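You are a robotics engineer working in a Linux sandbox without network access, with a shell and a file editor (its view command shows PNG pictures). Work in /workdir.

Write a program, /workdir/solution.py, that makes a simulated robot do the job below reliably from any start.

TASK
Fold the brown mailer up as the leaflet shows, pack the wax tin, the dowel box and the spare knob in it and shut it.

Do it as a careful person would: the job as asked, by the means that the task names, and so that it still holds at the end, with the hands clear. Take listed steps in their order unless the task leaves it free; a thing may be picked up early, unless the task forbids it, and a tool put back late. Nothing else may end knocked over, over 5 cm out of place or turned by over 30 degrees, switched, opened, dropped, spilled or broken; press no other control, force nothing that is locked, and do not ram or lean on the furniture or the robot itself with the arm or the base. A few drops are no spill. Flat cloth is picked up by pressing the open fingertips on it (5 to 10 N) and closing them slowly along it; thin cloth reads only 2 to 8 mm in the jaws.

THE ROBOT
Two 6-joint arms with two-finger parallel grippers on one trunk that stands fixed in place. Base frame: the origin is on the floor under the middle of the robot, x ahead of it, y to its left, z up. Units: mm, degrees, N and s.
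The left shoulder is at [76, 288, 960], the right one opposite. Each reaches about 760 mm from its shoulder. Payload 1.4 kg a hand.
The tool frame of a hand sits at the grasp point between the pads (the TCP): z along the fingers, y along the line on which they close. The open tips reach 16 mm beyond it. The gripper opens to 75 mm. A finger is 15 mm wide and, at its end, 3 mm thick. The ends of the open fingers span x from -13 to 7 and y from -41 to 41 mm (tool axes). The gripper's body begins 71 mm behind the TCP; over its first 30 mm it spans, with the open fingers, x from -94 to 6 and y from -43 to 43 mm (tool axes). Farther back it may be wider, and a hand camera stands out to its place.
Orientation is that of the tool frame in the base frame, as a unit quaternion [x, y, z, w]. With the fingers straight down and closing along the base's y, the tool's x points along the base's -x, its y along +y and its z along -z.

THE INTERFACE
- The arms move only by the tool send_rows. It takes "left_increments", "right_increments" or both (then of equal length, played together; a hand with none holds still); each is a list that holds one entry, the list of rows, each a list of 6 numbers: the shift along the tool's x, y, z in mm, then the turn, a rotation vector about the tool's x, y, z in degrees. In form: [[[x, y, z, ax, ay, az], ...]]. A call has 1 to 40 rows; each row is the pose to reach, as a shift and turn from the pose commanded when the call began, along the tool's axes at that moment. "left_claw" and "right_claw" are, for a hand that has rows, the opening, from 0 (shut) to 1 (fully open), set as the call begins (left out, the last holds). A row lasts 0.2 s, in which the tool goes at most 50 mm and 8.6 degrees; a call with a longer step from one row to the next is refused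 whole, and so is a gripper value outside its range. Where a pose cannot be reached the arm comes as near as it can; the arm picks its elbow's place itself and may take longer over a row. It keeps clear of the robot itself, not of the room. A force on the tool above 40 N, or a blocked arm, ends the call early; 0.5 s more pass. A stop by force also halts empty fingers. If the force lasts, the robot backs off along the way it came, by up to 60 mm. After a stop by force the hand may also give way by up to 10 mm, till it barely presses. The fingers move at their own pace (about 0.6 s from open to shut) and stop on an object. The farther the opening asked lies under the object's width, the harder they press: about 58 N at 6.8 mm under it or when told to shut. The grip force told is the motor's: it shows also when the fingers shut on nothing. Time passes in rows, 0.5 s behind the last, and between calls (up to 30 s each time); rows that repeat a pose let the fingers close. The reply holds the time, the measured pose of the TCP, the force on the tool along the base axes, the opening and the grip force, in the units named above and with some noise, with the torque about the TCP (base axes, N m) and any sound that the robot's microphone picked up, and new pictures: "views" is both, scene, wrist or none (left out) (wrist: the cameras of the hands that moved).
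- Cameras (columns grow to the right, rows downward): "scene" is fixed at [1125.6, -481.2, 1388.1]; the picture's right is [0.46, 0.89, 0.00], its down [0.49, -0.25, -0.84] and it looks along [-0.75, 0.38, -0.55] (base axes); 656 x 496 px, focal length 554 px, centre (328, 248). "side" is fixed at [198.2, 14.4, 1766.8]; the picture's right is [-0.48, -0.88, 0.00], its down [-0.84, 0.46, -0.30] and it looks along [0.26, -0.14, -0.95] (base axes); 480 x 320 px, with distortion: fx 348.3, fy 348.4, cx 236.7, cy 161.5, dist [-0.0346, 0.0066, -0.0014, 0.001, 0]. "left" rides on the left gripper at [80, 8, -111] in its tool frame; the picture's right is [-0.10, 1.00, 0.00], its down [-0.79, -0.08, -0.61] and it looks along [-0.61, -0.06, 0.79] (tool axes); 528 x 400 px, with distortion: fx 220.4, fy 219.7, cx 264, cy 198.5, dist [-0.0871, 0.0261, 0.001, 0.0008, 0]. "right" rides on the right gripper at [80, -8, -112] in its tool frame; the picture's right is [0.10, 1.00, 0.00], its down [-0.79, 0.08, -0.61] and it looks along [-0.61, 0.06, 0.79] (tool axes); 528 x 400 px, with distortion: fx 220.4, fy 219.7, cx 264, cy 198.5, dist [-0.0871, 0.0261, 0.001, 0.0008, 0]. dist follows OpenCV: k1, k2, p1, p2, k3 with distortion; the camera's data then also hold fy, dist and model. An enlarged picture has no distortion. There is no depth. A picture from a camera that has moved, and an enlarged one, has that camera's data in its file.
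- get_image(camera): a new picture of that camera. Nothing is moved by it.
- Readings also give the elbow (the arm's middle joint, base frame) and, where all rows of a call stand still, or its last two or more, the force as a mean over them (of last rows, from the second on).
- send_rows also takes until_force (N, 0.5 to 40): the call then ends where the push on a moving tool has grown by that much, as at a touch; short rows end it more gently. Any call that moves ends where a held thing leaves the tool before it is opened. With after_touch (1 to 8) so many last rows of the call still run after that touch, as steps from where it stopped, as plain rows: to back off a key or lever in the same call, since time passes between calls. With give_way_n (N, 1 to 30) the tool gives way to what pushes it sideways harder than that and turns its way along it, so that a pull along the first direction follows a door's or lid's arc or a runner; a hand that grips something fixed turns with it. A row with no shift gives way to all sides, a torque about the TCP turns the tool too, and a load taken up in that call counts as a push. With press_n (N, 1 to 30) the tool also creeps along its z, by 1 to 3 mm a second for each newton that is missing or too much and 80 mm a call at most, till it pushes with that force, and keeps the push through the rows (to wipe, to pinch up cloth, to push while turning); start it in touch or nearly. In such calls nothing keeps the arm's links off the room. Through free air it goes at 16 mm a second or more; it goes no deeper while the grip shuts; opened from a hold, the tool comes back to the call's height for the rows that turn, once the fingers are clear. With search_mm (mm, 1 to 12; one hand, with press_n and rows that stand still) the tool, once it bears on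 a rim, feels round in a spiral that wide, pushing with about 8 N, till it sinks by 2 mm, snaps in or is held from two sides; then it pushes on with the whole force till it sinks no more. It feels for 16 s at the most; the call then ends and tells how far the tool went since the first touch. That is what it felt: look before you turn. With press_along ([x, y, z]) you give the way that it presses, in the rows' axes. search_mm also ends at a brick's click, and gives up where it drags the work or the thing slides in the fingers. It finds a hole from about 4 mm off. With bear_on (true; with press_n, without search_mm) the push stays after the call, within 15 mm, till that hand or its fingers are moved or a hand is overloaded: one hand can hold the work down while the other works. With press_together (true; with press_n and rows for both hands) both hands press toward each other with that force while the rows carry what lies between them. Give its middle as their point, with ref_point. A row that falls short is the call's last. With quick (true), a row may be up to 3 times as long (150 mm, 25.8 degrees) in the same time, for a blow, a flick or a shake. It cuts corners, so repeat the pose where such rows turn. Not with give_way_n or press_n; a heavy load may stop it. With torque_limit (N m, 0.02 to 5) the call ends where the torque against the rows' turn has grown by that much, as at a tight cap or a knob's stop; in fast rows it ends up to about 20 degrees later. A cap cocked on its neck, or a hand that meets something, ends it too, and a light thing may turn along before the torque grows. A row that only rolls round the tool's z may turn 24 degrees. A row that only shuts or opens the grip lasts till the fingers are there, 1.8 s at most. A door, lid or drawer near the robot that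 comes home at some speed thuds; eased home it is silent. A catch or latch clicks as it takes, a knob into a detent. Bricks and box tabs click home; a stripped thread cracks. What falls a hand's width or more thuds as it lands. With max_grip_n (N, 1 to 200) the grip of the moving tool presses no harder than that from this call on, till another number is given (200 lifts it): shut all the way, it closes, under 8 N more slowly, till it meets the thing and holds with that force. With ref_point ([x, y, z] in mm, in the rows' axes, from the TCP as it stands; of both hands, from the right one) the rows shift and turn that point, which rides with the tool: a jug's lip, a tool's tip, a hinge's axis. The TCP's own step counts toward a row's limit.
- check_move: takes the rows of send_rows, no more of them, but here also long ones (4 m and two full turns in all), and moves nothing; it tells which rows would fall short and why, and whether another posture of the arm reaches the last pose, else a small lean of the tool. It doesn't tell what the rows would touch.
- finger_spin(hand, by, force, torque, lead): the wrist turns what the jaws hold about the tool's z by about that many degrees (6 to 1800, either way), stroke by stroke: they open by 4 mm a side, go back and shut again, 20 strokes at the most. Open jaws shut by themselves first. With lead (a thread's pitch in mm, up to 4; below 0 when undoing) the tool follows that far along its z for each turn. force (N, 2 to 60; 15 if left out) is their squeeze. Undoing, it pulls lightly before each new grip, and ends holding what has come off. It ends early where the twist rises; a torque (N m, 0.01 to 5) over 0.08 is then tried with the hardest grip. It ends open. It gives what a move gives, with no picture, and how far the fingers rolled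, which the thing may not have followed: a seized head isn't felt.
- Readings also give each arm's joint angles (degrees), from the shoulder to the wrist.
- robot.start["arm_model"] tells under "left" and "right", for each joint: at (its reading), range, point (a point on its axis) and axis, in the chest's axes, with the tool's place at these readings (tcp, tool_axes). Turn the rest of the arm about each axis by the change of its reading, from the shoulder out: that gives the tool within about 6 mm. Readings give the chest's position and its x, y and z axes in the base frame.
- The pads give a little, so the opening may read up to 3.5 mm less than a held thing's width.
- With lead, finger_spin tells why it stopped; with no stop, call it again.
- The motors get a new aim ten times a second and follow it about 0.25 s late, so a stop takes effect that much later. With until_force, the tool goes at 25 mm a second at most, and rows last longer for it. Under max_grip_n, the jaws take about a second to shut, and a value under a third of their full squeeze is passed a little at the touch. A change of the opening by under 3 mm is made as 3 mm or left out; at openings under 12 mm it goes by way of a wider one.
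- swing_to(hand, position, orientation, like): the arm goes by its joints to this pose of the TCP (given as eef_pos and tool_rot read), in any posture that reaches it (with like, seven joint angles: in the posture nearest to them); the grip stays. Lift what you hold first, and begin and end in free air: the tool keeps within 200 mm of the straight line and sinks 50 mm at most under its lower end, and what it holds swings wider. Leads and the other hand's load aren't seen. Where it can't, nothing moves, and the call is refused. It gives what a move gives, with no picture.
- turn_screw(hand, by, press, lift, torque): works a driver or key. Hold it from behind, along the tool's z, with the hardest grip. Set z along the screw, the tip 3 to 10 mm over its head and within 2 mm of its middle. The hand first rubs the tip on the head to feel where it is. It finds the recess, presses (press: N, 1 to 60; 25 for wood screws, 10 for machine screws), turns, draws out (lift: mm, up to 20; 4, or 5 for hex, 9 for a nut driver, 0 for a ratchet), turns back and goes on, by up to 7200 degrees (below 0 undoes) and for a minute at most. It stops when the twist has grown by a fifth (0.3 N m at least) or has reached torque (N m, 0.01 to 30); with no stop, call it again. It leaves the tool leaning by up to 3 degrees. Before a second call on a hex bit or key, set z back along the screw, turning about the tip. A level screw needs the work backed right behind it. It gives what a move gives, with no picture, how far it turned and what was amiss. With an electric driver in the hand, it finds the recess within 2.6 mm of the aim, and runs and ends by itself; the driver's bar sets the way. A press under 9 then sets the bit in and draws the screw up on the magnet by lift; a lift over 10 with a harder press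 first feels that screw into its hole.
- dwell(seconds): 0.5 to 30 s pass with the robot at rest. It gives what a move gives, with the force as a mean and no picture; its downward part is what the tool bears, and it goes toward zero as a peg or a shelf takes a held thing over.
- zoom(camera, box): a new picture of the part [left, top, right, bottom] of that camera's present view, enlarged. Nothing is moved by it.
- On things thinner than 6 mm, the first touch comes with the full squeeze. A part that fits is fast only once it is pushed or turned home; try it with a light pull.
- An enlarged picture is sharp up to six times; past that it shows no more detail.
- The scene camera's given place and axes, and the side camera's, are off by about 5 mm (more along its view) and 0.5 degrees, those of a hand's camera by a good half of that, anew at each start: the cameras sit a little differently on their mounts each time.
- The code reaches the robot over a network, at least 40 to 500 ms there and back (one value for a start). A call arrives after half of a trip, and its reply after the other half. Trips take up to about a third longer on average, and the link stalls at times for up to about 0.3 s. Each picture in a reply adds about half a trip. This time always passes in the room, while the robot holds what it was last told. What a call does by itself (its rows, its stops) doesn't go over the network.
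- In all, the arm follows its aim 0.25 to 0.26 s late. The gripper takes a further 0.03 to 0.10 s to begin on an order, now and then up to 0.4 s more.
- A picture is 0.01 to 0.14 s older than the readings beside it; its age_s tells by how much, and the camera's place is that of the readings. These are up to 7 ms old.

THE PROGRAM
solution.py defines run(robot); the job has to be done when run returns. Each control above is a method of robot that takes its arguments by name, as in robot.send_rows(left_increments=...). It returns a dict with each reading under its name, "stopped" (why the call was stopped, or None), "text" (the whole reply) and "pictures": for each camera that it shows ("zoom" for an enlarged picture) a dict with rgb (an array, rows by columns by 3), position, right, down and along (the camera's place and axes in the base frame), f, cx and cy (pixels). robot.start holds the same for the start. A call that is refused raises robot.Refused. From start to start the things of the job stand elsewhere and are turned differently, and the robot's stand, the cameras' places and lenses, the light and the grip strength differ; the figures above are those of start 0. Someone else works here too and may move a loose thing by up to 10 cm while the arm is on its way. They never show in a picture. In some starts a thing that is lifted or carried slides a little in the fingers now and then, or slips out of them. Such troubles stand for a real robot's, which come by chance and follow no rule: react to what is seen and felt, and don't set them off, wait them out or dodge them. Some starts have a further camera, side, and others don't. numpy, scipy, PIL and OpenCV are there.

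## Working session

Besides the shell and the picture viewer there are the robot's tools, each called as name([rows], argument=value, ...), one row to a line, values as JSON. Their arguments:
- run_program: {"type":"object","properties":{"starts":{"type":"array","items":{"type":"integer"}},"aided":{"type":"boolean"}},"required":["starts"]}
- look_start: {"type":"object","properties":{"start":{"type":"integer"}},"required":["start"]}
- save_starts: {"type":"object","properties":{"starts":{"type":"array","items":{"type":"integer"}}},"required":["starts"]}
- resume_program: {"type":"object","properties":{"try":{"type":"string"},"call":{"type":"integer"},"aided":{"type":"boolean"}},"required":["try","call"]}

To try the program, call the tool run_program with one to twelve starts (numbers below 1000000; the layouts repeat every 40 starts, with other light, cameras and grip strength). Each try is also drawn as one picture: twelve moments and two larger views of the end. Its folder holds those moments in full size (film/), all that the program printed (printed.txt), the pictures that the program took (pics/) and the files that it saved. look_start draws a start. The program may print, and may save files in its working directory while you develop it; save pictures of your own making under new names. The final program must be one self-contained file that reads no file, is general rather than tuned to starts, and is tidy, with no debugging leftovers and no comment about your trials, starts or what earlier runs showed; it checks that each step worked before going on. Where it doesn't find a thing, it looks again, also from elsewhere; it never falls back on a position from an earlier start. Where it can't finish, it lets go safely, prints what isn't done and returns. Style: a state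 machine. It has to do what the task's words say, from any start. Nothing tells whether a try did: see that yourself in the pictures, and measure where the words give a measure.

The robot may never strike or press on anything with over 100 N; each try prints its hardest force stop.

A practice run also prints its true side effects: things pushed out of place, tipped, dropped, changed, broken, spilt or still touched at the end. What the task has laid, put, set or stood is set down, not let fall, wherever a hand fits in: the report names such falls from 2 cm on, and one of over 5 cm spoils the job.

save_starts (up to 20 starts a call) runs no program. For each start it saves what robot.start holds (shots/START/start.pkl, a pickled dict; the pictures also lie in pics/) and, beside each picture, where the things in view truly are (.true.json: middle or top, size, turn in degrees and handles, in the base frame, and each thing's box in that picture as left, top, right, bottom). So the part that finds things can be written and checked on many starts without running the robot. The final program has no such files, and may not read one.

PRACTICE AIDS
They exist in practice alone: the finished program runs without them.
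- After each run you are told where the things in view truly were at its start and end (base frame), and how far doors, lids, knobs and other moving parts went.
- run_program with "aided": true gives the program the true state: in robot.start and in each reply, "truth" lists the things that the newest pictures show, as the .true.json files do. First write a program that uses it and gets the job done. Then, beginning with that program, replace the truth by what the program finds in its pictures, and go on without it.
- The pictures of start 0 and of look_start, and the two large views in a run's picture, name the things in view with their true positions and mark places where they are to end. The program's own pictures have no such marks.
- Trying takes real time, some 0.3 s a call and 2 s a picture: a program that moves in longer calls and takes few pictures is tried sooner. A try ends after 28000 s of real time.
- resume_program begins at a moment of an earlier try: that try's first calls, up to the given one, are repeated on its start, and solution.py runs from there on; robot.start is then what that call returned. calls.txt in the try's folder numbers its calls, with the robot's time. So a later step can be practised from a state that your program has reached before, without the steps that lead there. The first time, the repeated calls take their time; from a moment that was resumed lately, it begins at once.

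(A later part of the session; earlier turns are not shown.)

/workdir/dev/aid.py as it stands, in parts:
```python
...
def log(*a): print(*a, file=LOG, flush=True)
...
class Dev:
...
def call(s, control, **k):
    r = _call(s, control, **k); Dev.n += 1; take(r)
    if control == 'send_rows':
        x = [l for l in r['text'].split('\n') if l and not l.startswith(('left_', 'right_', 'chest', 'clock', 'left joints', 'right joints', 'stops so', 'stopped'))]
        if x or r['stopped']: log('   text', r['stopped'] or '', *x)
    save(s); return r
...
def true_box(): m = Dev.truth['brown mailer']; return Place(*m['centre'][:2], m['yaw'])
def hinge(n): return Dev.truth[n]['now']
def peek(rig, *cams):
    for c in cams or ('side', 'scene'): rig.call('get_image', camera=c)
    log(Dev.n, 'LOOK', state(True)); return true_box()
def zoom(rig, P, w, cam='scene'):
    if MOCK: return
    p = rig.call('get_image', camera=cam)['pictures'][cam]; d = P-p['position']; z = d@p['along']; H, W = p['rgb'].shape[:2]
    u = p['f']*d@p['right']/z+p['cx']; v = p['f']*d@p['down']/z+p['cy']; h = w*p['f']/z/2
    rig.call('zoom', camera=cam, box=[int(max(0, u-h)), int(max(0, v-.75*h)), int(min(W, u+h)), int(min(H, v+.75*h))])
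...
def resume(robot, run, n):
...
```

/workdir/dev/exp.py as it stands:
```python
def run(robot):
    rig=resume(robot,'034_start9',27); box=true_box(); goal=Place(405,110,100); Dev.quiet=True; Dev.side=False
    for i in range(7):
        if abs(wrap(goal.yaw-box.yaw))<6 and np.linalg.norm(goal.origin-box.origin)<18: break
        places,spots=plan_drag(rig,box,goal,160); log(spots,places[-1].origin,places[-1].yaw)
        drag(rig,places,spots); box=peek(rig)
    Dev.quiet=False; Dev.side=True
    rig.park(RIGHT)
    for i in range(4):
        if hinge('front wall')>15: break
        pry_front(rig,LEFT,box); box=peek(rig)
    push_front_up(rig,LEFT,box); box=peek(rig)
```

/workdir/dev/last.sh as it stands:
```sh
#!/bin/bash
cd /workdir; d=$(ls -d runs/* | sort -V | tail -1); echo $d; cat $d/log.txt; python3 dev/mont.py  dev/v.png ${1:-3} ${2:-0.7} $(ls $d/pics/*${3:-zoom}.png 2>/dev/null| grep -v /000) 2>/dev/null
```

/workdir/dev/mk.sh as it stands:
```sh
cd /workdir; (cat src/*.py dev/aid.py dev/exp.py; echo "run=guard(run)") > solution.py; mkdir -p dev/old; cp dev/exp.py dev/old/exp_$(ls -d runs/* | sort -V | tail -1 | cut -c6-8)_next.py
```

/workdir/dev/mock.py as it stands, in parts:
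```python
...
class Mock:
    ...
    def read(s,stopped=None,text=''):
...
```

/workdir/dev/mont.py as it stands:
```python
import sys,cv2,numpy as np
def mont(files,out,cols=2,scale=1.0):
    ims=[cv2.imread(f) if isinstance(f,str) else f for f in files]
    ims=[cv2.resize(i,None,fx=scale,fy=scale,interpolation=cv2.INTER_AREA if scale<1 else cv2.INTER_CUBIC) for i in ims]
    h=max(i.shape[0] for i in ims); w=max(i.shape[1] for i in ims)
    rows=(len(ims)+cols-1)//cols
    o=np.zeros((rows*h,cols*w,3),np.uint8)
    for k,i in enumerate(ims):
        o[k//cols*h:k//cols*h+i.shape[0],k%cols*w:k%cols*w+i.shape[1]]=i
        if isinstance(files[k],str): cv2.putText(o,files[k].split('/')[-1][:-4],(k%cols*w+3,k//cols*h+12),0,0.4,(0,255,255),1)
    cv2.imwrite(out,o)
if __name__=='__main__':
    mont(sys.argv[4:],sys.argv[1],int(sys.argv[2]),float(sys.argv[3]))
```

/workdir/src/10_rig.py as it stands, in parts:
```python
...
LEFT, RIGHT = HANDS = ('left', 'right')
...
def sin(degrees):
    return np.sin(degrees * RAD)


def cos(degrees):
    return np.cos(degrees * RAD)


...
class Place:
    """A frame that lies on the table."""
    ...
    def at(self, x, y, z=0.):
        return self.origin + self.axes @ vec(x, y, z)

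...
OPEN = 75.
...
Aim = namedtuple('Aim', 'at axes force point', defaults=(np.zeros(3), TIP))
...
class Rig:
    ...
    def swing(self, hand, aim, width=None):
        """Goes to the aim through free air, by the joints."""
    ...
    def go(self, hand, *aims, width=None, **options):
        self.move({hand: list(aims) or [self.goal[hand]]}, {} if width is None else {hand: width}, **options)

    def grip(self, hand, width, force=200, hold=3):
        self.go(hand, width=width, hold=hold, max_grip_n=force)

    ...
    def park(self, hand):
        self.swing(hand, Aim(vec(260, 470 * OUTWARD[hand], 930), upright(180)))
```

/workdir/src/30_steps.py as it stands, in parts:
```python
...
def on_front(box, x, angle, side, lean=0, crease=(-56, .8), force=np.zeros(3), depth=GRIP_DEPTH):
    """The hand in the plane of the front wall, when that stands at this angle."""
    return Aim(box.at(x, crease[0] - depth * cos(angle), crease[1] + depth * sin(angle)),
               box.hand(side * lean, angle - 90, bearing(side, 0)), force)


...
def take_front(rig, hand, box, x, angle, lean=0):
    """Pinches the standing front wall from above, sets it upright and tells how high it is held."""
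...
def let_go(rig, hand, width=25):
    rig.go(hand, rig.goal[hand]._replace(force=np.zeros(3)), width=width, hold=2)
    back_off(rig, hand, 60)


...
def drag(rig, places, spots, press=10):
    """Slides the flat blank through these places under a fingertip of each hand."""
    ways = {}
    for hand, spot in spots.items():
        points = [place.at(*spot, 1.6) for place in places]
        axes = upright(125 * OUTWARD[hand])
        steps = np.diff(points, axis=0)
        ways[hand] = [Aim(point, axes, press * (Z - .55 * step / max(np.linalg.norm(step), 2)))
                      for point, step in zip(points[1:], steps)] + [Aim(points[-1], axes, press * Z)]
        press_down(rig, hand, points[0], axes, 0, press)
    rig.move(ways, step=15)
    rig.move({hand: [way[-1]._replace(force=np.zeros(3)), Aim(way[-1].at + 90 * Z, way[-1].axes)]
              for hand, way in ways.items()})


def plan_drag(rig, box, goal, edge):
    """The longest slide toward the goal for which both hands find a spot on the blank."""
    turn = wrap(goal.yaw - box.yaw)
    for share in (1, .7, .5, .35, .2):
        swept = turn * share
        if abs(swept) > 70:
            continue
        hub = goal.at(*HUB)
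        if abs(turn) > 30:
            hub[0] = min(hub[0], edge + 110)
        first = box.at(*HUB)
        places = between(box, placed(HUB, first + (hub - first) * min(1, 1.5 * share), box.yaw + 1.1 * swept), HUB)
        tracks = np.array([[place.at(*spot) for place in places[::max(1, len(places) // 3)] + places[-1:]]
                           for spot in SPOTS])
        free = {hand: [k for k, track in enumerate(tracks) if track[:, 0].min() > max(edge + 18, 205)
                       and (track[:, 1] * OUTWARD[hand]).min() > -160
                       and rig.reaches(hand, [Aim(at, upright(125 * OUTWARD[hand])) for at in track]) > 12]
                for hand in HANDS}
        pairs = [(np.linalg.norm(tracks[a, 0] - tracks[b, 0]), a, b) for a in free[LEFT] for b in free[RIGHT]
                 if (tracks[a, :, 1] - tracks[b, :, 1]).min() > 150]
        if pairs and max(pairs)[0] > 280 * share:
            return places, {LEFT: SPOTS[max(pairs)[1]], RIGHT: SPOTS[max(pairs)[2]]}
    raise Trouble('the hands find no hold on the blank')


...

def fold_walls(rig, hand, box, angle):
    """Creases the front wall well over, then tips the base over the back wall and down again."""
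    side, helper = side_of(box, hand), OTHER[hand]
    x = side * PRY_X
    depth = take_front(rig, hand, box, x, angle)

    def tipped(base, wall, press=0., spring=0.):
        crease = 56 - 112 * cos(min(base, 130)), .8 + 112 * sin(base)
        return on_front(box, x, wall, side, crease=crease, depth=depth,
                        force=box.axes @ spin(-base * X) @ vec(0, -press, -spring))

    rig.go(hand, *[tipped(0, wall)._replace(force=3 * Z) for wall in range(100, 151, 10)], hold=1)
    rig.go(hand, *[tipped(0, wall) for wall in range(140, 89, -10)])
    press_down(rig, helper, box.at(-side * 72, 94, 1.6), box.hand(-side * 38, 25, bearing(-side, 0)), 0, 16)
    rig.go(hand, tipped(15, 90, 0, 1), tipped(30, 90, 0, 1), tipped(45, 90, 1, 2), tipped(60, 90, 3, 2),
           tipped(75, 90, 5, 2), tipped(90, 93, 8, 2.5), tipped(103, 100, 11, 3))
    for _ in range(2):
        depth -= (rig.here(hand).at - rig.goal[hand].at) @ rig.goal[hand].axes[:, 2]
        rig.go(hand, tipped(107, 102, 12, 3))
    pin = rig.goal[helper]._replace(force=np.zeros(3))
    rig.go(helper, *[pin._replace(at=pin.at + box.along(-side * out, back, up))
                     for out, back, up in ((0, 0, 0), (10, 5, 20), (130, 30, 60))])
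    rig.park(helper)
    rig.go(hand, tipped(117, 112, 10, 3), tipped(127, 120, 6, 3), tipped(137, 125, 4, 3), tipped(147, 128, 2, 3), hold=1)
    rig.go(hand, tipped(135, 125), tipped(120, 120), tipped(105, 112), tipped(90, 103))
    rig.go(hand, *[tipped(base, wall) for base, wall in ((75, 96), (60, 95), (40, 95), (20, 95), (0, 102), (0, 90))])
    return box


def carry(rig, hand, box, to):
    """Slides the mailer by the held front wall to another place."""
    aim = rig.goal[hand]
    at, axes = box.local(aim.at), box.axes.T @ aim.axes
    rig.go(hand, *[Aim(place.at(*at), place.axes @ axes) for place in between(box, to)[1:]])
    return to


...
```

```bash
cd /workdir; sh dev/last.sh
```

```text
runs/035_start9
{'left': (115, 80), 'right': (-115, -80)} [314.9  92.2 740. ] 77.69
   text  left hand out of reach, approached as far as the arm can: row 7 (row 7: the arm would meet the other arm; short by 5.0 mm and 0.0 degrees)
g:596 run:605 drag:363 press_down:345 swing:226 go:282 move:255 play:560 play:279  Trouble('a move fell short')
```

```bash
cd /workdir; python3 - <<'E'
s=open('src/30_steps.py').read()
s=s.replace("if pairs and max(pairs)[0] > 280 * share:","if pairs and max(pairs)[0] > 250:")
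s=s.replace("""              for hand, way in ways.items()})

""","""              for hand, way in ways.items()})
    for hand in HANDS:
        rig.park(hand)

""",1)
open('src/30_steps.py','w').write(s)
E
sed -i "s/    for i in range(7):/    rig.park(LEFT); rig.park(RIGHT)\n    for i in range(7):/" dev/exp.py; sh dev/mk.sh
```

```text
(no output)
```

resume_program(try="034_start9", call=27, aided=true)

```text
start 9: the program ran to its end; ended at 179 s after 107 calls; force stops 0; side effects: none; picture: runs/036_start9/film.png
truly, at the start (base frame, mm): brown mailer middle [321.0, 111.0, 741.0], turned -61.0 degrees; wax tin middle [451.0, 451.0, 750.0], turned 166.0 degrees; brown mailer inside top [325.0, 113.0, 742.0], turned -61.0 degrees; dowel box middle [268.0, -310.0, 750.0], turned -151.0 degrees; spare knob middle [451.0, -114.0, 751.0], turned 59.0 degrees; brown mailer left back ear middle [336.0, 254.0, 741.0], turned to 0.0 degrees (shut 90.0, open 0.0); brown mailer back wall middle [394.0, 151.0, 741.0], turned to -0.0 degrees (shut 90.0, open 0.0); brown mailer left outer wall middle [263.0, 219.0, 741.0], turned to -0.0 degrees (shut 90.0, open 0.0); brown mailer left wall top middle [249.0, 245.0, 741.0], turned to 0.0 degrees (shut 90.0, open 0.0); brown mailer left lid wing middle [416.0, 285.0, 741.0], turned to 0.0 degrees (shut 90.0, open 0.0); brown mailer right front ear middle [306.0, -31.0, 741.0], turned to -0.0 degrees (shut 90.0, open 0.0); brown mailer left inner wall middle [235.0, 270.0, 741.0], turned to 0.0 degrees (shut 90.0, open 0.0); brown mailer lid middle [466.0, 190.0, 741.0], turned to -0.0 degrees (shut 90.0, open 0.0); brown mailer right inner wall middle [408.0, -48.0, 741.0], turned to 0.0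 degrees (shut 90.0, open 0.0); brown mailer left front ear middle [193.0, 176.0, 741.0], turned to -0.0 degrees (shut 90.0, open 0.0); brown mailer right wall top middle [394.0, -23.0, 741.0], turned to 0.0 degrees (shut 90.0, open 0.0)
truly, at the end (base frame, mm): brown mailer middle [345.0, 103.0, 741.0], turned 94.0 degrees; wax tin middle [451.0, 451.0, 750.0], turned 166.0 degrees; brown mailer inside top [341.0, 103.0, 742.0], turned 94.0 degrees; dowel box middle [268.0, -310.0, 750.0], turned -151.0 degrees; spare knob middle [451.0, -114.0, 751.0], turned 59.0 degrees; brown mailer front wall middle [412.0, 108.0, 765.0], turned to 65.1 degrees (shut 90.0, open 0.0); brown mailer right front ear middle [404.0, 225.0, 764.0], turned to 0.0 degrees (shut 90.0, open 0.0); brown mailer right outer wall middle [337.0, 226.0, 741.0], turned to 0.1 degrees (shut 90.0, open 0.0); brown mailer left front ear middle [420.0, -10.0, 764.0], turned to -0.6 degrees (shut 90.0, open 0.0); brown mailer right wall top middle [335.0, 255.0, 741.0], turned to -0.1 degrees (shut 90.0, open 0.0); brown mailer back wall middle [262.0, 97.0, 741.0], turned to -0.0 degrees (shut 90.0, open 0.0); brown mailer left outer wall middle [354.0, -20.0, 741.0], turned to 0.6 degrees (shut 90.0, open 0.0); brown mailer right inner wall middle [333.0, 284.0, 741.0], turned to 0.0 degrees (shut 90.0, open 0.0); brown mailer right back ear middle [256.0, 215.0, 741.0], turned to 0.1 degrees (shut 90.0, open 0.0); brown mailer left wall top middle [356.0, -49.0, 742.0], turned to -0.0 degrees (shut 90.0, open 0.0); brown mailer left back ear middle [272.0, -20.0, 741.0], turned to 0.8 degrees (shut 90.0, open 0.0)
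truly, parts that move: brown mailer left back ear turns from 90 (shut) to 0 (open) degrees: 0 at the start, 0 to 0.8 on the way, 0.8 at the end; brown mailer back wall turns from 90 (shut) to 0 (open) degrees: -0 at the start, -0.1 to -0 on the way, -0 at the end; brown mailer left outer wall turns from 90 (shut) to 0 (open) degrees: -0 at the start, -0.1 to 0.9 on the way, 0.6 at the end; brown mailer left wall top turns from 90 (shut) to 0 (open) degrees: 0 at the start, -0.1 to 0 on the way, -0 at the end; brown mailer left lid wing turns from 90 (shut) to 0 (open) degrees: 0 at the start, 0 to 0 on the way, 0 at the end; brown mailer right front ear turns from 90 (shut) to 0 (open) degrees: -0 at the start, -0 to -0 on the way, 0 at the end; brown mailer left inner wall turns from 90 (shut) to 0 (open) degrees: 0 at the start, 0 to 0.1 on the way, 0.1 at the end; brown mailer lid turns from 90 (shut) to 0 (open) degrees: -0 at the start, -0 to -0 on the way, 0 at the end
```

```bash
cd /workdir; sh dev/last.sh
```

```text
runs/036_start9
{'left': (115, 80), 'right': (-115, -80)} [314.9  92.2 740. ] 77.69
39 LOOK 318,98,741,76
{'left': (180, -28), 'right': (-180, 28)} [404.6 111.9 740. ] 102.4
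49 LOOK 388,109,741,96
52 pry_front.press_down l w75 e[ 0 -1  2] F[-2  1  0] 388,109,741,96
54 pry_front.press_down l w75 e[-1 -3 -2] F[-1  0 21] 388,109,741,96
56 pry_front.grip l w69 e[ 1 -4 -2] F[ 2  0 20] 388,110,741,96
58 pry_front.go l w69 e[ 1 -1 -2] F[-1  0 24] 388,110,741,96 fw=2
60 pry_front.go l w68 e[-2 -1 -2] F[ 2  1 25] 388,110,741,96 fw=14
62 pry_front.go l w47 e[-11  -2  -5] F[-1  0 20] 389,109,741,96 fw=2
64 pry_front.go l w22 e[-21  -2  -9] F[ 0  0 18] 390,109,741,96
66 pry_front.go l w75 e[ 0  0 -2] F[0 1 0] 387,108,741,96
68 pry_front.go l w75 e[0 0 0] F[-2  1  0] 387,108,741,96
70 LOOK 387,108,741,96
72 pry_front.press_down l w75 e[0 0 0] F[-2  1 -1] 387,108,741,96
74 pry_front.press_down l w74 e[ 0 -1 -2] F[-2 -1 22] 387,108,741,96
76 pry_front.grip l w67 e[ 2 -2 -3] F[ 0  0 20] 388,109,741,96
78 pry_front.go l w67 e[ 0 -1 -2] F[ 0 -1 25] 388,109,741,96 fw=3
80 pry_front.go l w66 e[-2 -1 -2] F[ 1  0 24] 388,109,741,96 fw=16
82 pry_front.go l w66 e[-5  0 -3] F[ 2  0 23] 388,109,741,96 fw=24
84 pry_front.go l w63 e[-7  1 -5] F[ 2  1 22] 388,109,741,96 fw=32
86 pry_front.go l w36 e[-12  -2 -11] F[ 5  0 15] 380,107,741,96 fw=13
88 pry_front.go l w74 e[ 1  2 -1] F[-1  0  0] 372,105,741,95
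90 pry_front.go l w74 e[-1  0  0] F[-2  0  0] 372,105,741,95
92 LOOK 372,105,741,95 fw=12
94 pry_front.press_down l w74 e[ 0 -1  0] F[-2  0  0] 372,105,741,95
96 pry_front.press_down l w74 e[-2 -2 -2] F[-2  0 22] 372,105,741,95
98 pry_front.grip l w67 e[ 0 -3 -2] F[ 2  0 21] 372,105,741,95
100 pry_front.go l w67 e[ 1 -1 -2] F[ 1  1 25] 372,105,741,95 fw=15
102 pry_front.go l w66 e[-3  0 -3] F[ 2  1 25] 372,105,741,95 fw=28
104 pry_front.go l w51 e[-2 -2 -4] F[ 1 -3 24] 365,104,741,95
106 pry_front.go l w49 e[-4 -1 -5] F[ 6  2 15] 365,104,741,95 fw=35
108 pry_front.go l w49 e[-8 -1 -7] F[ 6  2 16] 362,104,741,95 fw=41
110 pry_front.go l w49 e[-10  -1  -9] F[ 7  1 20] 359,104,741,94 fw=49
112 pry_front.go l w75 e[-1 -1 -1] F[1 0 0] 351,104,741,94 fw=20
114 pry_front.go l w75 e[-1  0 -1] F[-3  1  0] 351,104,741,94
116 LOOK 351,104,741,94 fw=20
118 push_front.press_down l w75 e[0 0 0] F[1 0 0] 351,104,741,94
120 push_front.press_down l w75 e[-3 -3 -1] F[ 4  0 20] 351,104,741,94
122 push_front.grip l w71 e[-5 -3 -2] F[ 2 -1 19] 351,104,741,94
124 push_front.go l w50 e[-10   0  -5] F[ 3  1 12] 351,104,741,94 fw=76
126 push_front.go l w1 e[-23  -2 -16] F[ 5 -1  8] 345,103,741,94 fw=123
128 push_front.go l w2 e[6 0 1] F[0 1 2] 345,103,741,94 fw=92
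130 push_front.go l w45 e[ 1  1 -2] F[-1  0 -1] 345,103,741,94 fw=68
132 push_front.lift_off l w45 e[ 0  2 -2] F[ 0  0 -2] 345,103,741,94 fw=65
134 LOOK 345,103,741,94 fw=65
```

```bash
cd /workdir; python3 - <<'E'
s=open('src/30_steps.py').read()
s=s.replace("def fold_walls(rig, hand, box, angle):","def fold_walls(rig, hand, box, angle, place):")
s=s.replace("""    depth = take_front(rig, hand, box, x, angle)

""","""    depth = take_front(rig, hand, box, x, angle)
    box = carry(rig, hand, box, place)

""")
open('src/30_steps.py','w').write(s)
E
cat > dev/exp.py <<'E'
def run(robot):
    rig=resume(robot,'036_start9',134); box=true_box()
    box=fold_walls(rig,LEFT,box,hinge('front wall'),Place(410,110,100)); peek(rig)
    box=carry(rig,LEFT,box,Place(330,30,-125)); let_go(rig,LEFT); rig.park(LEFT); box=peek(rig)
    take_front(rig,RIGHT,box,45,hinge('front wall')); box=carry(rig,RIGHT,box,Place(385,0,-90)); let_go(rig,RIGHT); rig.park(RIGHT); box=peek(rig)
    zoom(rig,box.at(0,0,40),420)
E
sh dev/mk.sh
```

```text
(no output)
```

resume_program(try="036_start9", call=134, aided=true)

```text
start 9: the program ran to its end; ended at 252 s after 63 calls; force stops 0; side effects: none; picture: runs/037_start9/film.png
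truly, at the start (base frame, mm): brown mailer middle [321.0, 111.0, 741.0], turned -61.0 degrees; wax tin middle [451.0, 451.0, 750.0], turned 166.0 degrees; brown mailer inside top [325.0, 113.0, 742.0], turned -61.0 degrees; dowel box middle [268.0, -310.0, 750.0], turned -151.0 degrees; spare knob middle [451.0, -114.0, 751.0], turned 59.0 degrees; brown mailer left back ear middle [336.0, 254.0, 741.0], turned to 0.0 degrees (shut 90.0, open 0.0); brown mailer back wall middle [394.0, 151.0, 741.0], turned to -0.0 degrees (shut 90.0, open 0.0); brown mailer left outer wall middle [263.0, 219.0, 741.0], turned to -0.0 degrees (shut 90.0, open 0.0); brown mailer left wall top middle [249.0, 245.0, 741.0], turned to 0.0 degrees (shut 90.0, open 0.0); brown mailer left lid wing middle [416.0, 285.0, 741.0], turned to 0.0 degrees (shut 90.0, open 0.0); brown mailer right front ear middle [306.0, -31.0, 741.0], turned to -0.0 degrees (shut 90.0, open 0.0); brown mailer left inner wall middle [235.0, 270.0, 741.0], turned to 0.0 degrees (shut 90.0, open 0.0); brown mailer lid middle [466.0, 190.0, 741.0], turned to -0.0 degrees (shut 90.0, open 0.0); brown mailer right inner wall middle [408.0, -48.0, 741.0], turned to 0.0 degrees (shut 90.0, open 0.0); brown mailer left front ear middle [193.0, 176.0, 741.0], turned to -0.0 degrees (shut 90.0, open 0.0); brown mailer right wall top middle [394.0, -23.0, 741.0], turned to 0.0 degrees (shut 90.0, open 0.0)
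truly, at the end (base frame, mm): brown mailer middle [409.0, 0.0, 741.0], turned -90.0 degrees; wax tin middle [451.0, 451.0, 750.0], turned 166.0 degrees; brown mailer inside top [413.0, 0.0, 742.0], turned -90.0 degrees; dowel box middle [268.0, -310.0, 750.0], turned -151.0 degrees; spare knob middle [505.0, -111.0, 751.0], turned 61.0 degrees; brown mailer left inner wall middle [410.0, 181.0, 742.0], turned to 0.1 degrees (shut 90.0, open 0.0); brown mailer right inner wall middle [408.0, -181.0, 742.0], turned to 0.0 degrees (shut 90.0, open 0.0); brown mailer left wall top middle [410.0, 152.0, 741.0], turned to -0.0 degrees (shut 90.0, open 0.0); brown mailer left front ear middle [331.0, 118.0, 753.0], turned to -1.2 degrees (shut 90.0, open 0.0); brown mailer right wall top middle [408.0, -152.0, 741.0], turned to -0.0 degrees (shut 90.0, open 0.0); brown mailer right front ear middle [330.0, -118.0, 753.0], turned to -1.2 degrees (shut 90.0, open 0.0); brown mailer left outer wall middle [409.0, 123.0, 741.0], turned to 0.5 degrees (shut 90.0, open 0.0); brown mailer right outer wall middle [409.0, -123.0, 741.0], turned to 0.5 degrees (shut 90.0, open 0.0)
truly, parts that move: brown mailer left back ear turns from 90 (shut) to 0 (open) degrees: 0 at the start, 0 to 1.1 on the way, 0 at the end; brown mailer back wall turns from 90 (shut) to 0 (open) degrees: -0 at the start, -0.1 to 142.9 on the way, 43.9 at the end; brown mailer left outer wall turns from 90 (shut) to 0 (open) degrees: -0 at the start, -1.1 to 1 on the way, 0.5 at the end; brown mailer left wall top turns from 90 (shut) to 0 (open) degrees: 0 at the start, -0.1 to 0 on the way, -0 at the end; brown mailer left lid wing turns from 90 (shut) to 0 (open) degrees: 0 at the start, 0 to 0.8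 on the way, 0.8 at the end; brown mailer right front ear turns from 90 (shut) to 0 (open) degrees: -0 at the start, -10.7 to -0 on the way, -1.2 at the end; brown mailer left inner wall turns from 90 (shut) to 0 (open) degrees: 0 at the start, 0 to 0.1 on the way, 0.1 at the end; brown mailer lid turns from 90 (shut) to 0 (open) degrees: -0 at the start, -1.1 to 11.4 on the way, -0.5 at the end
```

```bash
cd /workdir; sh dev/last.sh 1 1
```

```text
runs/037_start9
136 fold_walls.take_front l w45 e[0 0 0] F[0 0 0] 345,103,741,94 fw=65
138 fold_walls.take_front l w50 e[ 1 -1  0] F[-2  0  0] 345,103,741,94
140 fold_walls.take_front l w1 e[-1 -1  1] F[-1  1  3] 358,105,741,93 fw=90
142 fold_walls.take_front l w1 e[ 6 -1 -2] F[ 2 -1  7] 352,106,741,93 fw=91
144 carry.go l w1 e[-2  1  1] F[-2  1  1] 407,111,741,99 fw=90
146 fold_walls.go l w2 e[0 0 1] F[ 0 -2  6] 410,111,742,99 rfe=-11 lfe=-11 fw=148
148 fold_walls.go l w2 e[1 1 1] F[0 0 1] 411,111,741,99 rfe=-1 lfe=-1 fw=91
150 fold_walls.press_down r w0 e[ 0 -3  1] F[-1 -1  0] 411,111,741,99
152 fold_walls.press_down r w0 e[-4 -6 -3] F[-4 -2 24] 413,112,741,99
154 fold_walls.go l w2 e[-4  1 -1] F[-1  2  9] 342,101,795,99 bw=106 fw=-7
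156 fold_walls.go l w2 e[1 1 1] F[ 0  2 12] 342,101,795,99 fw=-4
158 fold_walls.go l w2 e[1 1 0] F[ 0  3 12] 342,101,795,99
160 fold_walls.go r w0 e[ 0  1 -1] F[ 1  0 -1] 337,100,793,99 bw=111 fw=-10
163 fold_walls.go l w2 e[-1  1 -1] F[-2  0  5] 333,98,776,99 bw=143 lid=11 fw=-26 rbe=-2 row=-2
165 fold_walls.go l w2 e[2 1 2] F[-1  1  1] 361,101,797,100 bw=93 lid=0 fw=11 rbe=0
167 fold_walls.go l w2 e[0 1 2] F[-2  0  2] 409,111,741,99 bw=17 fw=90 row=1
169 LOOK 409,111,741,99 bw=17 fw=90
171 carry.go l w2 e[-1  2  1] F[0 3 5] 328,29,741,-126 bw=26
173 run.let_go l w26 e[-1  1  2] F[-1  0  0] 348,15,748,-127 bw=30 fw=39
175 run.let_go l w26 e[ 0  1 -1] F[ 0  0 -1] 349,14,754,-127 bw=36 fw=29
178 LOOK 349,14,754,-127 bw~36 fw=29
180 run.take_front r w0 e[-1  1 -2] F[-1 -2  0] 349,14,754,-127
182 run.take_front r w50 e[-1  0  0] F[1 0 2] 347,15,741,-127
184 run.take_front r w11 e[ 3 -5 12] F[ 0  2 25] 351,11,741,-127 fw=48
186 run.take_front r w2 e[ 0 -4  8] F[ 0  1 27] 351,11,741,-127 fw=88
188 carry.go r w2 e[-5  1  3] F[-2  2  8] 380,0,741,-92 fw=91
190 run.let_go r w25 e[-2  0  0] F[-1  0  1] 409,0,745,-90 bw=44 fw=40
192 run.let_go r w25 e[-1 -1 -1] F[-2  0 -1] 409,0,741,-90 fw=29
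195 LOOK 409,0,741,-90 bw~44 fw~29
```

```bash
cd /workdir; ls runs/037_start9/pics | tr '\n' ' '; python3 dev/mont.py dev/v.png 3 1.05 $(ls runs/037_start9/pics/*side.png | sed -n '13,22p' | sed -n '1p;3p;4p;5p;7p;8p;9p') runs/037_start9/pics/*zoom.png
```

```text
161_scene.json 161_scene.png 163_side.json 163_side.png 165_side.json 165_side.png 167_side.json 167_side.png 169_side.json 169_side.png 171_side.json 171_side.png 174_side.json 174_side.png 176_side.json 176_side.png 178_side.json 178_side.png 180_side.json 180_side.png 183_side.json 183_side.png 185_side.json 185_side.png 187_side.json 187_side.png 189_side.json 189_side.png 193_side.json 193_side.png 195_side.json 195_side.png 197_side.json 197_side.png 198_side.json 198_side.png 199_scene.json 199_scene.png 201_side.json 201_side.png 203_side.json 203_side.png 205_side.json 205_side.png 207_side.json 207_side.png 208_scene.json 208_scene.png 210_side.json 210_side.png 212_side.json 212_side.png 214_side.json 214_side.png 216_side.json 216_side.png 218_side.json 218_side.png 221_side.json 221_side.png 223_side.json 223_side.png 225_side.json 225_side.png 226_scene.json 226_scene.png 227_scene.json 227_scene.png 228_zoom.json 228_zoom.png 
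```

View /workdir/dev/v.png

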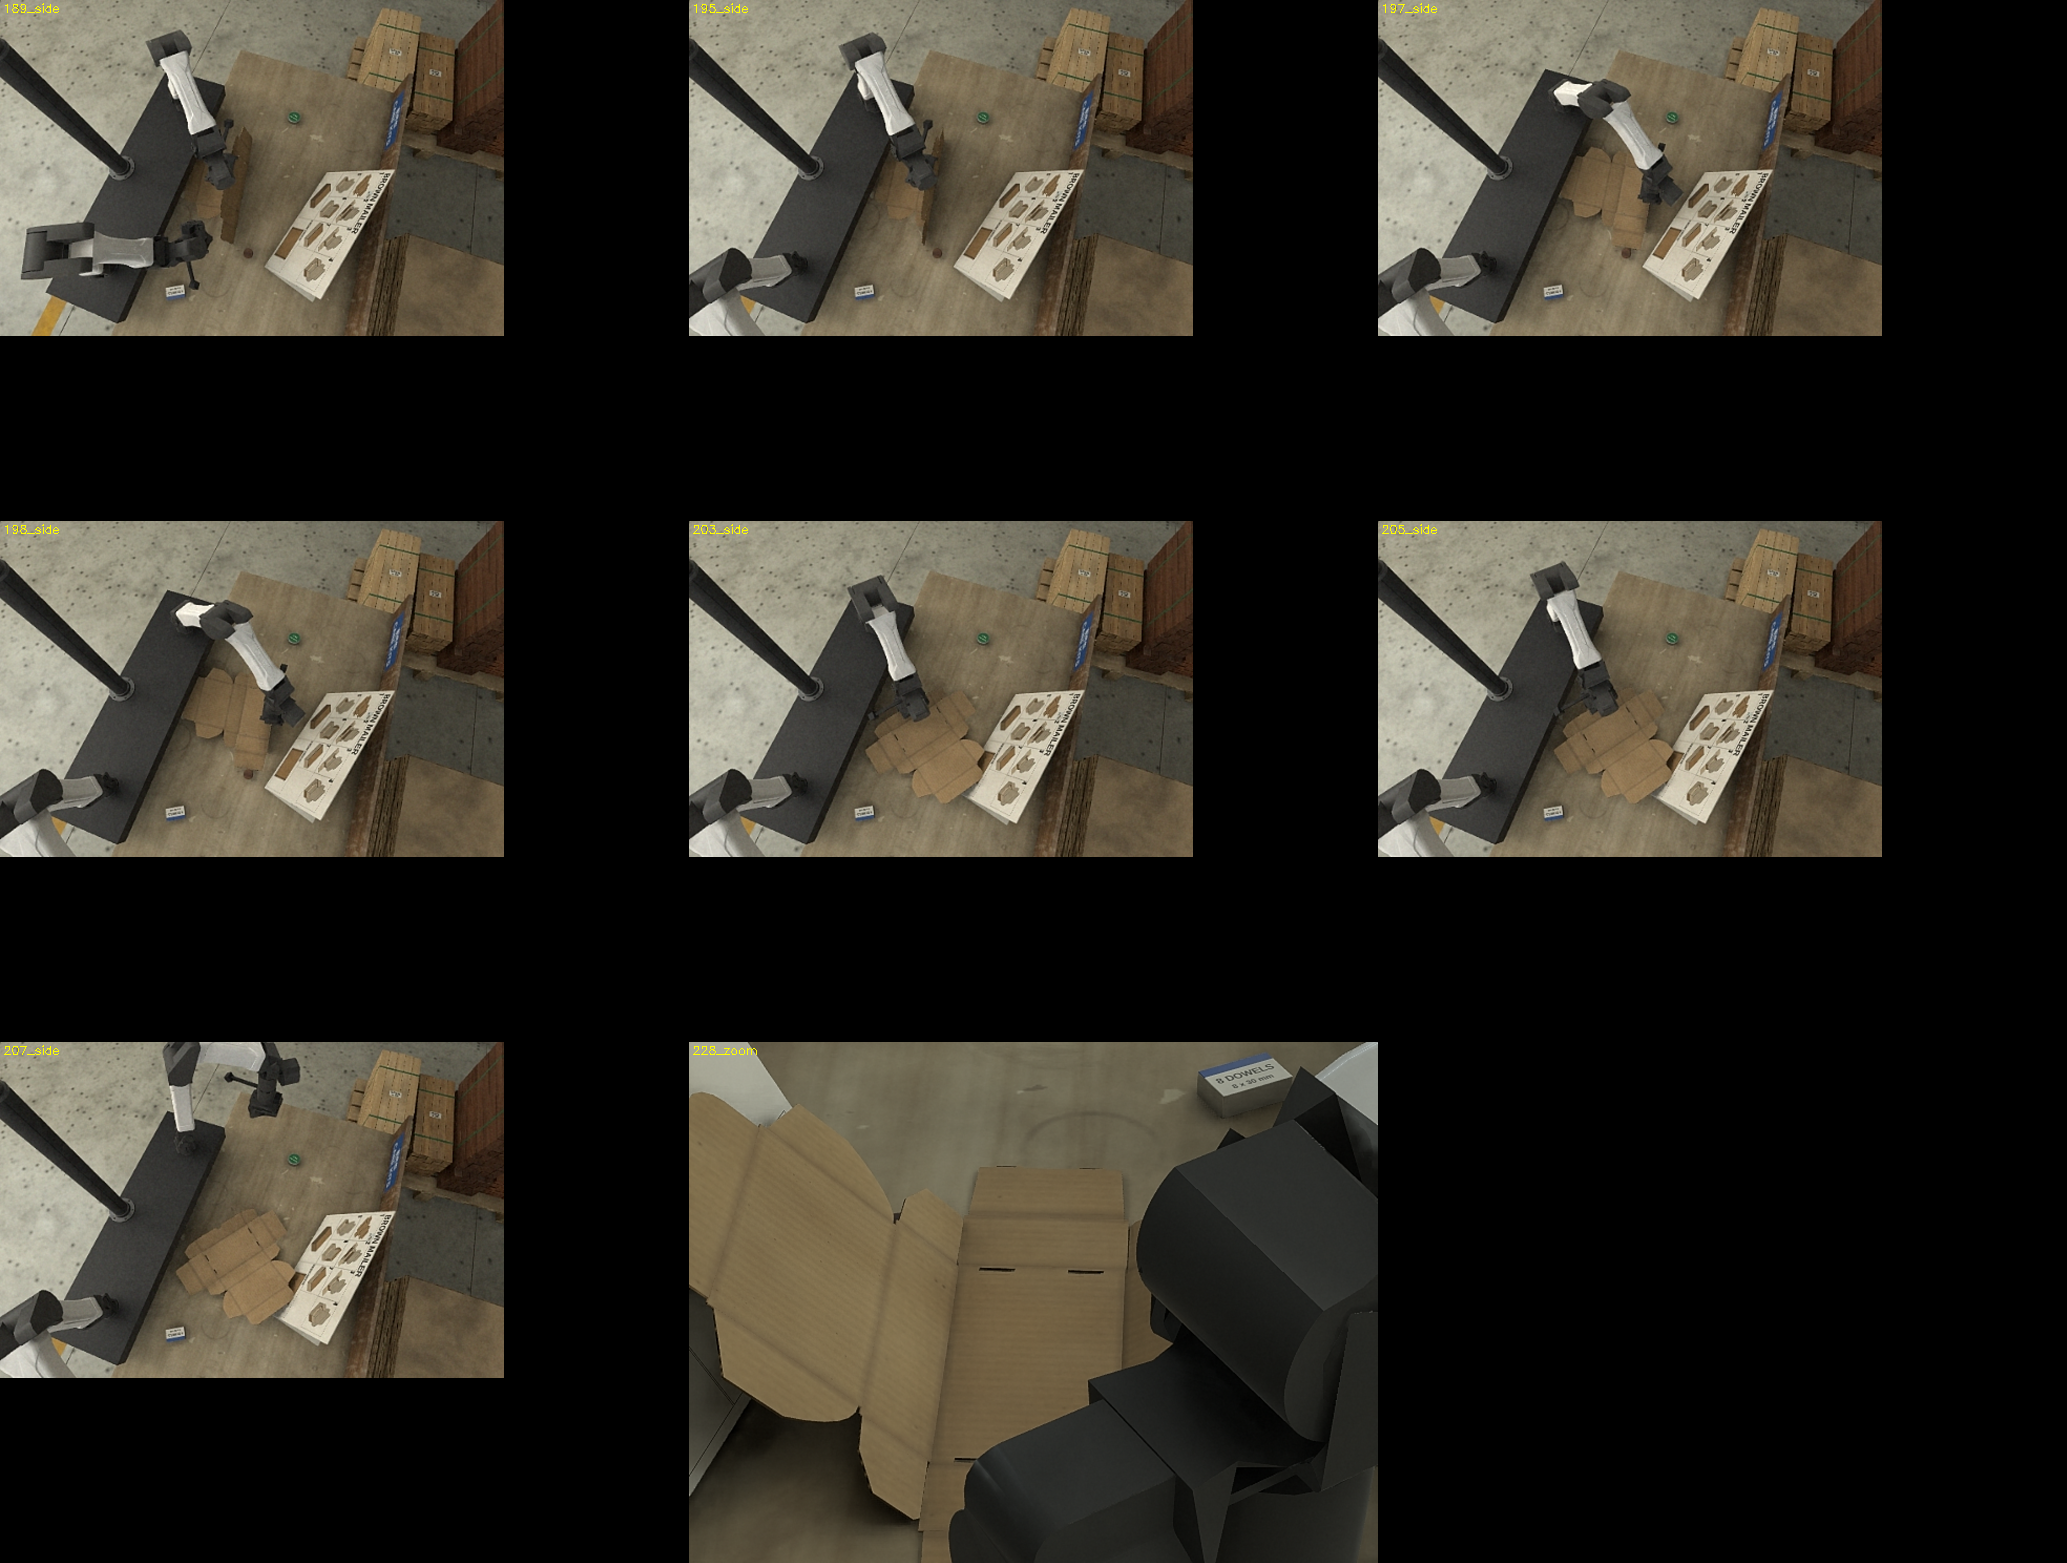

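```bash
cd /workdir; cat > dev/exp.py <<'E'
def run(robot):
    rig=resume(robot,'036_start9',134); box=true_box(); Dev.quiet=True; Dev.side=False
    take_front(rig,LEFT,box,30,hinge('front wall')); box=carry(rig,LEFT,box,Place(370,40,94)); let_go(rig,LEFT); rig.park(LEFT); box=peek(rig)
    take_front(rig,RIGHT,box,-60,hinge('front wall'),lean=32); box=peek(rig)
    def ear():
        for c in ('side','left','scene','right'):
            rig.call('get_image',camera=c)
            t=Dev.truth.get('right front ear')
            if t and t['n']==Dev.n: return t['now']
        return np.nan
    def on(a,z=36): return Aim(box.at(93.4+37*cos(a),-56+37*sin(a),z),box.hand(0,0,a))
    r=0
    for to,wait in ((100,0),(-26,0),(100,0),(100,0),(100,15),(120,0),(145,0),(46,0),(100,0),(120,0),(4,0),(90,0),(145,0)):
        rig.swing(LEFT,on(r,90),30); rig.go(LEFT,on(r)); rig.grip(LEFT,0)
        rig.go(LEFT,*[on(a) for a in np.linspace(r,to,12)],hold=1)
        if wait: rig.call('dwell',seconds=wait)
        got=ear()
        rig.go(LEFT,width=OPEN,hold=3); rig.go(LEFT,on(to,95)); r1=ear(); rig.call('dwell',seconds=3); r=ear()
        log('to',to,'got',got,'rest',r1,r)
        if np.isnan(r): break
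E
sh dev/mk.sh
```

```text
(no output)
```

resume_program(try="036_start9", call=134, aided=true)

```text
start 9: the program ran to its end; ended at 435 s after 147 calls; force stops 0; side effects: care box front is still touched; picture: runs/038_start9/film.png
truly, at the start (base frame, mm): brown mailer middle [321.0, 111.0, 741.0], turned -61.0 degrees; wax tin middle [451.0, 451.0, 750.0], turned 166.0 degrees; brown mailer inside top [325.0, 113.0, 742.0], turned -61.0 degrees; dowel box middle [268.0, -310.0, 750.0], turned -151.0 degrees; spare knob middle [451.0, -114.0, 751.0], turned 59.0 degrees; brown mailer left back ear middle [336.0, 254.0, 741.0], turned to 0.0 degrees (shut 90.0, open 0.0); brown mailer back wall middle [394.0, 151.0, 741.0], turned to -0.0 degrees (shut 90.0, open 0.0); brown mailer left outer wall middle [263.0, 219.0, 741.0], turned to -0.0 degrees (shut 90.0, open 0.0); brown mailer left wall top middle [249.0, 245.0, 741.0], turned to 0.0 degrees (shut 90.0, open 0.0); brown mailer left lid wing middle [416.0, 285.0, 741.0], turned to 0.0 degrees (shut 90.0, open 0.0); brown mailer right front ear middle [306.0, -31.0, 741.0], turned to -0.0 degrees (shut 90.0, open 0.0); brown mailer left inner wall middle [235.0, 270.0, 741.0], turned to 0.0 degrees (shut 90.0, open 0.0); brown mailer lid middle [466.0, 190.0, 741.0], turned to -0.0 degrees (shut 90.0, open 0.0); brown mailer right inner wall middle [408.0, -48.0, 741.0], turned to 0.0 degrees (shut 90.0, open 0.0); brown mailer left front ear middle [193.0, 176.0, 741.0], turned to -0.0 degrees (shut 90.0, open 0.0); brown mailer right wall top middle [394.0, -23.0, 741.0], turned to 0.0 degrees (shut 90.0, open 0.0)
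truly, at the end (base frame, mm): brown mailer middle [369.0, 40.0, 741.0], turned 91.0 degrees; wax tin middle [451.0, 451.0, 750.0], turned 166.0 degrees; brown mailer inside top [365.0, 40.0, 742.0], turned 91.0 degrees; dowel box middle [268.0, -310.0, 750.0], turned -151.0 degrees; spare knob middle [476.0, -108.0, 751.0], turned 73.0 degrees; brown mailer left front ear middle [427.0, -76.0, 766.0], turned to -0.6 degrees (shut 90.0, open 0.0); brown mailer front wall middle [425.0, 41.0, 768.0], turned to 89.8 degrees (shut 90.0, open 0.0); brown mailer left outer wall middle [371.0, -83.0, 741.0], turned to 0.7 degrees (shut 90.0, open 0.0); brown mailer right front ear middle [400.0, 141.0, 767.0], turned to 73.6 degrees (shut 90.0, open 0.0); brown mailer left wall top middle [372.0, -112.0, 742.0], turned to -0.0 degrees (shut 90.0, open 0.0); brown mailer right outer wall middle [367.0, 163.0, 741.0], turned to 0.0 degrees (shut 90.0, open 0.0); brown mailer left inner wall middle [372.0, -141.0, 742.0], turned to 0.0 degrees (shut 90.0, open 0.0); brown mailer right wall top middle [366.0, 193.0, 741.0], turned to -0.1 degrees (shut 90.0, open 0.0); brown mailer left back ear middle [290.0, -79.0, 741.0], turned to 0.8 degrees (shut 90.0, open 0.0); brown mailer right inner wall middle [365.0, 222.0, 741.0], turned to 0.0 degrees (shut 90.0, open 0.0); brown mailer back wall middle [286.0, 39.0, 741.0], turned to -0.0 degrees (shut 90.0, open 0.0)
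truly, parts that move: brown mailer left back ear turns from 90 (shut) to 0 (open) degrees: 0 at the start, 0 to 0.8 on the way, 0.8 at the end; brown mailer back wall turns from 90 (shut) to 0 (open) degrees: -0 at the start, -0.1 to 0.5 on the way, -0 at the end; brown mailer left outer wall turns from 90 (shut) to 0 (open) degrees: -0 at the start, -0 to 0.8 on the way, 0.7 at the end; brown mailer left wall top turns from 90 (shut) to 0 (open) degrees: 0 at the start, 0 to 0 on the way, -0 at the end; brown mailer left lid wing turns from 90 (shut) to 0 (open) degrees: 0 at the start, 0 to 0.8 on the way, 0.8 at the end; brown mailer right front ear turns from 90 (shut) to 0 (open) degrees: -0 at the start, -25.5 to 144.6 on the way, 73.6 at the end; brown mailer left inner wall turns from 90 (shut) to 0 (open) degrees: 0 at the start, 0 to 0.1 on the way, 0 at the end; brown mailer lid turns from 90 (shut) to 0 (open) degrees: -0 at the start, -0 to -0 on the way, -0 at the end
```

```bash
cd /workdir; sh dev/last.sh 1 1; cat > dev/exp.py <<'E'
def run(robot):
    rig=resume(robot,'037_start9',169); box=true_box(); Dev.quiet=True; Dev.side=False
    zoom(rig,box.at(0,200,60),420)
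    box=carry(rig,LEFT,box,Place(400,110,135)); peek(rig)
    box=carry(rig,LEFT,box,Place(410,110,100)); peek(rig)
    for to in (90,120,135,148):
        rig.go(LEFT,*[on_front(box,30,a,1,force=3*Z) for a in np.linspace(90,to,7)]); peek(rig)
        rig.go(LEFT,*[on_front(box,30,a,1) for a in np.linspace(to,90,7)]); let_go(rig,LEFT,60); box=peek(rig)
        take_front(rig,LEFT,box,30,hinge('front wall'))
E
sh dev/mk.sh
```

```text
runs/038_start9
144 LOOK 361,43,741,94 fw~65
150 LOOK 368,44,741,93 fw=90
to 100 got 98.8 rest 49.3 49.3
to -26 got -25.5 rest -5.8 -5.8
to 100 got 99.2 rest 49.3 49.3
to 100 got 99.2 rest 51.9 51.9
to 100 got 99.0 rest 58.0 58.0
to 120 got 119.5 rest 63.3 63.3
to 145 got 144.4 rest 74.3 74.3
to 46 got 47.8 rest 57.8 57.8
to 100 got 100.3 rest 74.4 74.4
to 120 got 120.4 rest 74.4 74.4
to 4 got 4.8 rest 32.3 32.3
to 90 got 90.1 rest 48.9 48.9
to 145 got 144.6 rest 73.6 73.6
```

resume_program(try="037_start9", call=169, aided=true)

```text
start 9: the program ran to its end; ended at 275 s after 45 calls; force stops 1, the hardest at 47 N; side effects: care box is still touched; care box front is still touched; picture: runs/039_start9/film.png
truly, at the start (base frame, mm): brown mailer middle [321.0, 111.0, 741.0], turned -61.0 degrees; wax tin middle [451.0, 451.0, 750.0], turned 166.0 degrees; brown mailer inside top [325.0, 113.0, 742.0], turned -61.0 degrees; dowel box middle [268.0, -310.0, 750.0], turned -151.0 degrees; spare knob middle [451.0, -114.0, 751.0], turned 59.0 degrees; brown mailer left back ear middle [336.0, 254.0, 741.0], turned to 0.0 degrees (shut 90.0, open 0.0); brown mailer back wall middle [394.0, 151.0, 741.0], turned to -0.0 degrees (shut 90.0, open 0.0); brown mailer left outer wall middle [263.0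, 219.0, 741.0], turned to -0.0 degrees (shut 90.0, open 0.0); brown mailer left wall top middle [249.0, 245.0, 741.0], turned to 0.0 degrees (shut 90.0, open 0.0); brown mailer left lid wing middle [416.0, 285.0, 741.0], turned to 0.0 degrees (shut 90.0, open 0.0); brown mailer right front ear middle [306.0, -31.0, 741.0], turned to -0.0 degrees (shut 90.0, open 0.0); brown mailer left inner wall middle [235.0, 270.0, 741.0], turned to 0.0 degrees (shut 90.0, open 0.0); brown mailer lid middle [466.0, 190.0, 741.0], turned to -0.0 degrees (shut 90.0, open 0.0); brown mailer right inner wall middle [408.0, -48.0, 741.0], turned to 0.0 degrees (shut 90.0, open 0.0); brown mailer left front ear middle [193.0, 176.0, 741.0], turned to -0.0 degrees (shut 90.0, open 0.0); brown mailer right wall top middle [394.0, -23.0, 741.0], turned to 0.0 degrees (shut 90.0, open 0.0)
truly, at the end (base frame, mm): brown mailer middle [368.0, 100.0, 759.0], turned 99.0 degrees; wax tin middle [451.0, 451.0, 750.0], turned 166.0 degrees; brown mailer inside top [364.0, 99.0, 759.0], turned 99.0 degrees; dowel box middle [268.0, -310.0, 750.0], turned -151.0 degrees; spare knob middle [451.0, -114.0, 751.0], turned 59.0 degrees; brown mailer front wall middle [399.0, 105.0, 793.0], turned to 125.4 degrees (shut 90.0, open 0.0); brown mailer right front ear middle [382.0, 221.0, 793.0], turned to -1.1 degrees (shut 90.0, open 0.0); brown mailer right outer wall middle [349.0, 221.0, 759.0], turned to 0.8 degrees (shut 90.0, open 0.0); brown mailer back wall middle [289.0, 87.0, 745.0], turned to 27.2 degrees (shut 90.0, open 0.0); brown mailer right wall top middle [344.0, 250.0, 760.0], turned to -0.0 degrees (shut 90.0, open 0.0); brown mailer left front ear middle [419.0, -12.0, 793.0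], turned to -1.2 degrees (shut 90.0, open 0.0); brown mailer right back ear middle [273.0, 204.0, 745.0], turned to 0.4 degrees (shut 90.0, open 0.0); brown mailer right inner wall middle [339.0, 279.0, 760.0], turned to 0.0 degrees (shut 90.0, open 0.0); brown mailer left outer wall middle [387.0, -22.0, 759.0], turned to 0.7 degrees (shut 90.0, open 0.0); brown mailer left wall top middle [392.0, -51.0, 760.0], turned to -0.0 degrees (shut 90.0, open 0.0); brown mailer left back ear middle [310.0, -29.0, 745.0], turned to 0.1 degrees (shut 90.0, open 0.0)
truly, parts that move: brown mailer left back ear turns from 90 (shut) to 0 (open) degrees: 0 at the start, 0 to 1.1 on the way, 0.1 at the end; brown mailer back wall turns from 90 (shut) to 0 (open) degrees: -0 at the start, -0.1 to 142.9 on the way, 27.2 at the end; brown mailer left outer wall turns from 90 (shut) to 0 (open) degrees: -0 at the start, -1.1 to 1 on the way, 0.7 at the end; brown mailer left wall top turns from 90 (shut) to 0 (open) degrees: 0 at the start, 0 to 0 on the way, -0 at the end; brown mailer left lid wing turns from 90 (shut) to 0 (open) degrees: 0 at the start, 0 to 0.8 on the way, 0.8 at the end; brown mailer right front ear turns from 90 (shut) to 0 (open) degrees: -0 at the start, -10.7 to -0 on the way, -1.1 at the end; brown mailer left inner wall turns from 90 (shut) to 0 (open) degrees: 0 at the start, 0 to 0.1 on the way, 0 at the end; brown mailer lid turns from 90 (shut) to 0 (open) degrees: -0 at the start, -0 to 11.4 on the way, 0.3 at the end
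```

```bash
cd /workdir; sh dev/last.sh 1 1
```

```text
runs/039_start9
174 LOOK 394,107,741,133 bw=17 fw=89
177 LOOK 408,109,741,101 bw=17 fw=89
180 LOOK 407,109,741,100 bw=17 fw=89
185 LOOK 392,106,764,100 bw=25 fw=28
192 LOOK 379,108,744,99 bw=20 fw=115
197 LOOK 382,106,763,100 bw=25 fw=43
204 LOOK 362,106,746,99 bw=22 fw=128
209 LOOK 377,106,764,100 bw=26 fw=58
   text stopped in row 13 (left hand): the force on the tool passed its limit at 47 N (the readings are from after the stop); the commanded pose is now the measured one
g:599 run:609 go:282 move:255 play:563 play:279  Trouble('a move fell short')
```

```bash
cd /workdir
cat > dev/exp.py <<'E'
def run(robot):
    rig=resume(robot,'038_start9',150); box=true_box(); Dev.quiet=True; Dev.side=False
    def ear():
        for c in ('side','left','scene','right'):
            rig.call('get_image',camera=c)
            t=Dev.truth.get('right front ear')
            if t and t['n']==Dev.n: return t['now']
        return np.nan
    def on(a,z=36): return Aim(box.at(93.4+37*cos(a),-56+37*sin(a),z),box.hand(0,0,a))
    r=0
    for to,wait in ((100,30),(100,30),(100,30),(100,60),(120,30),(145,0),(145,30),(145,30),(-20,30),(90,0)):
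        rig.swing(LEFT,on(r,90),30); rig.go(LEFT,on(r)); rig.grip(LEFT,0)
        rig.go(LEFT,*[on(a) for a in np.linspace(r,to,12)],hold=1)
        for k in range(wait//30): rig.call('dwell',seconds=30)
        got=ear()
        rig.go(LEFT,width=OPEN,hold=3); rig.go(LEFT,on(to,95)); r=ear()
        log('to',to,wait,'got',got,'rest',r)
        if np.isnan(r): break
    rig.park(LEFT); log(rig.reading['clock']); let_go(rig,RIGHT,60); peek(rig); rig.call('dwell',seconds=30); peek(rig)
E
sh dev/mk.sh
```

```text
(no output)
```

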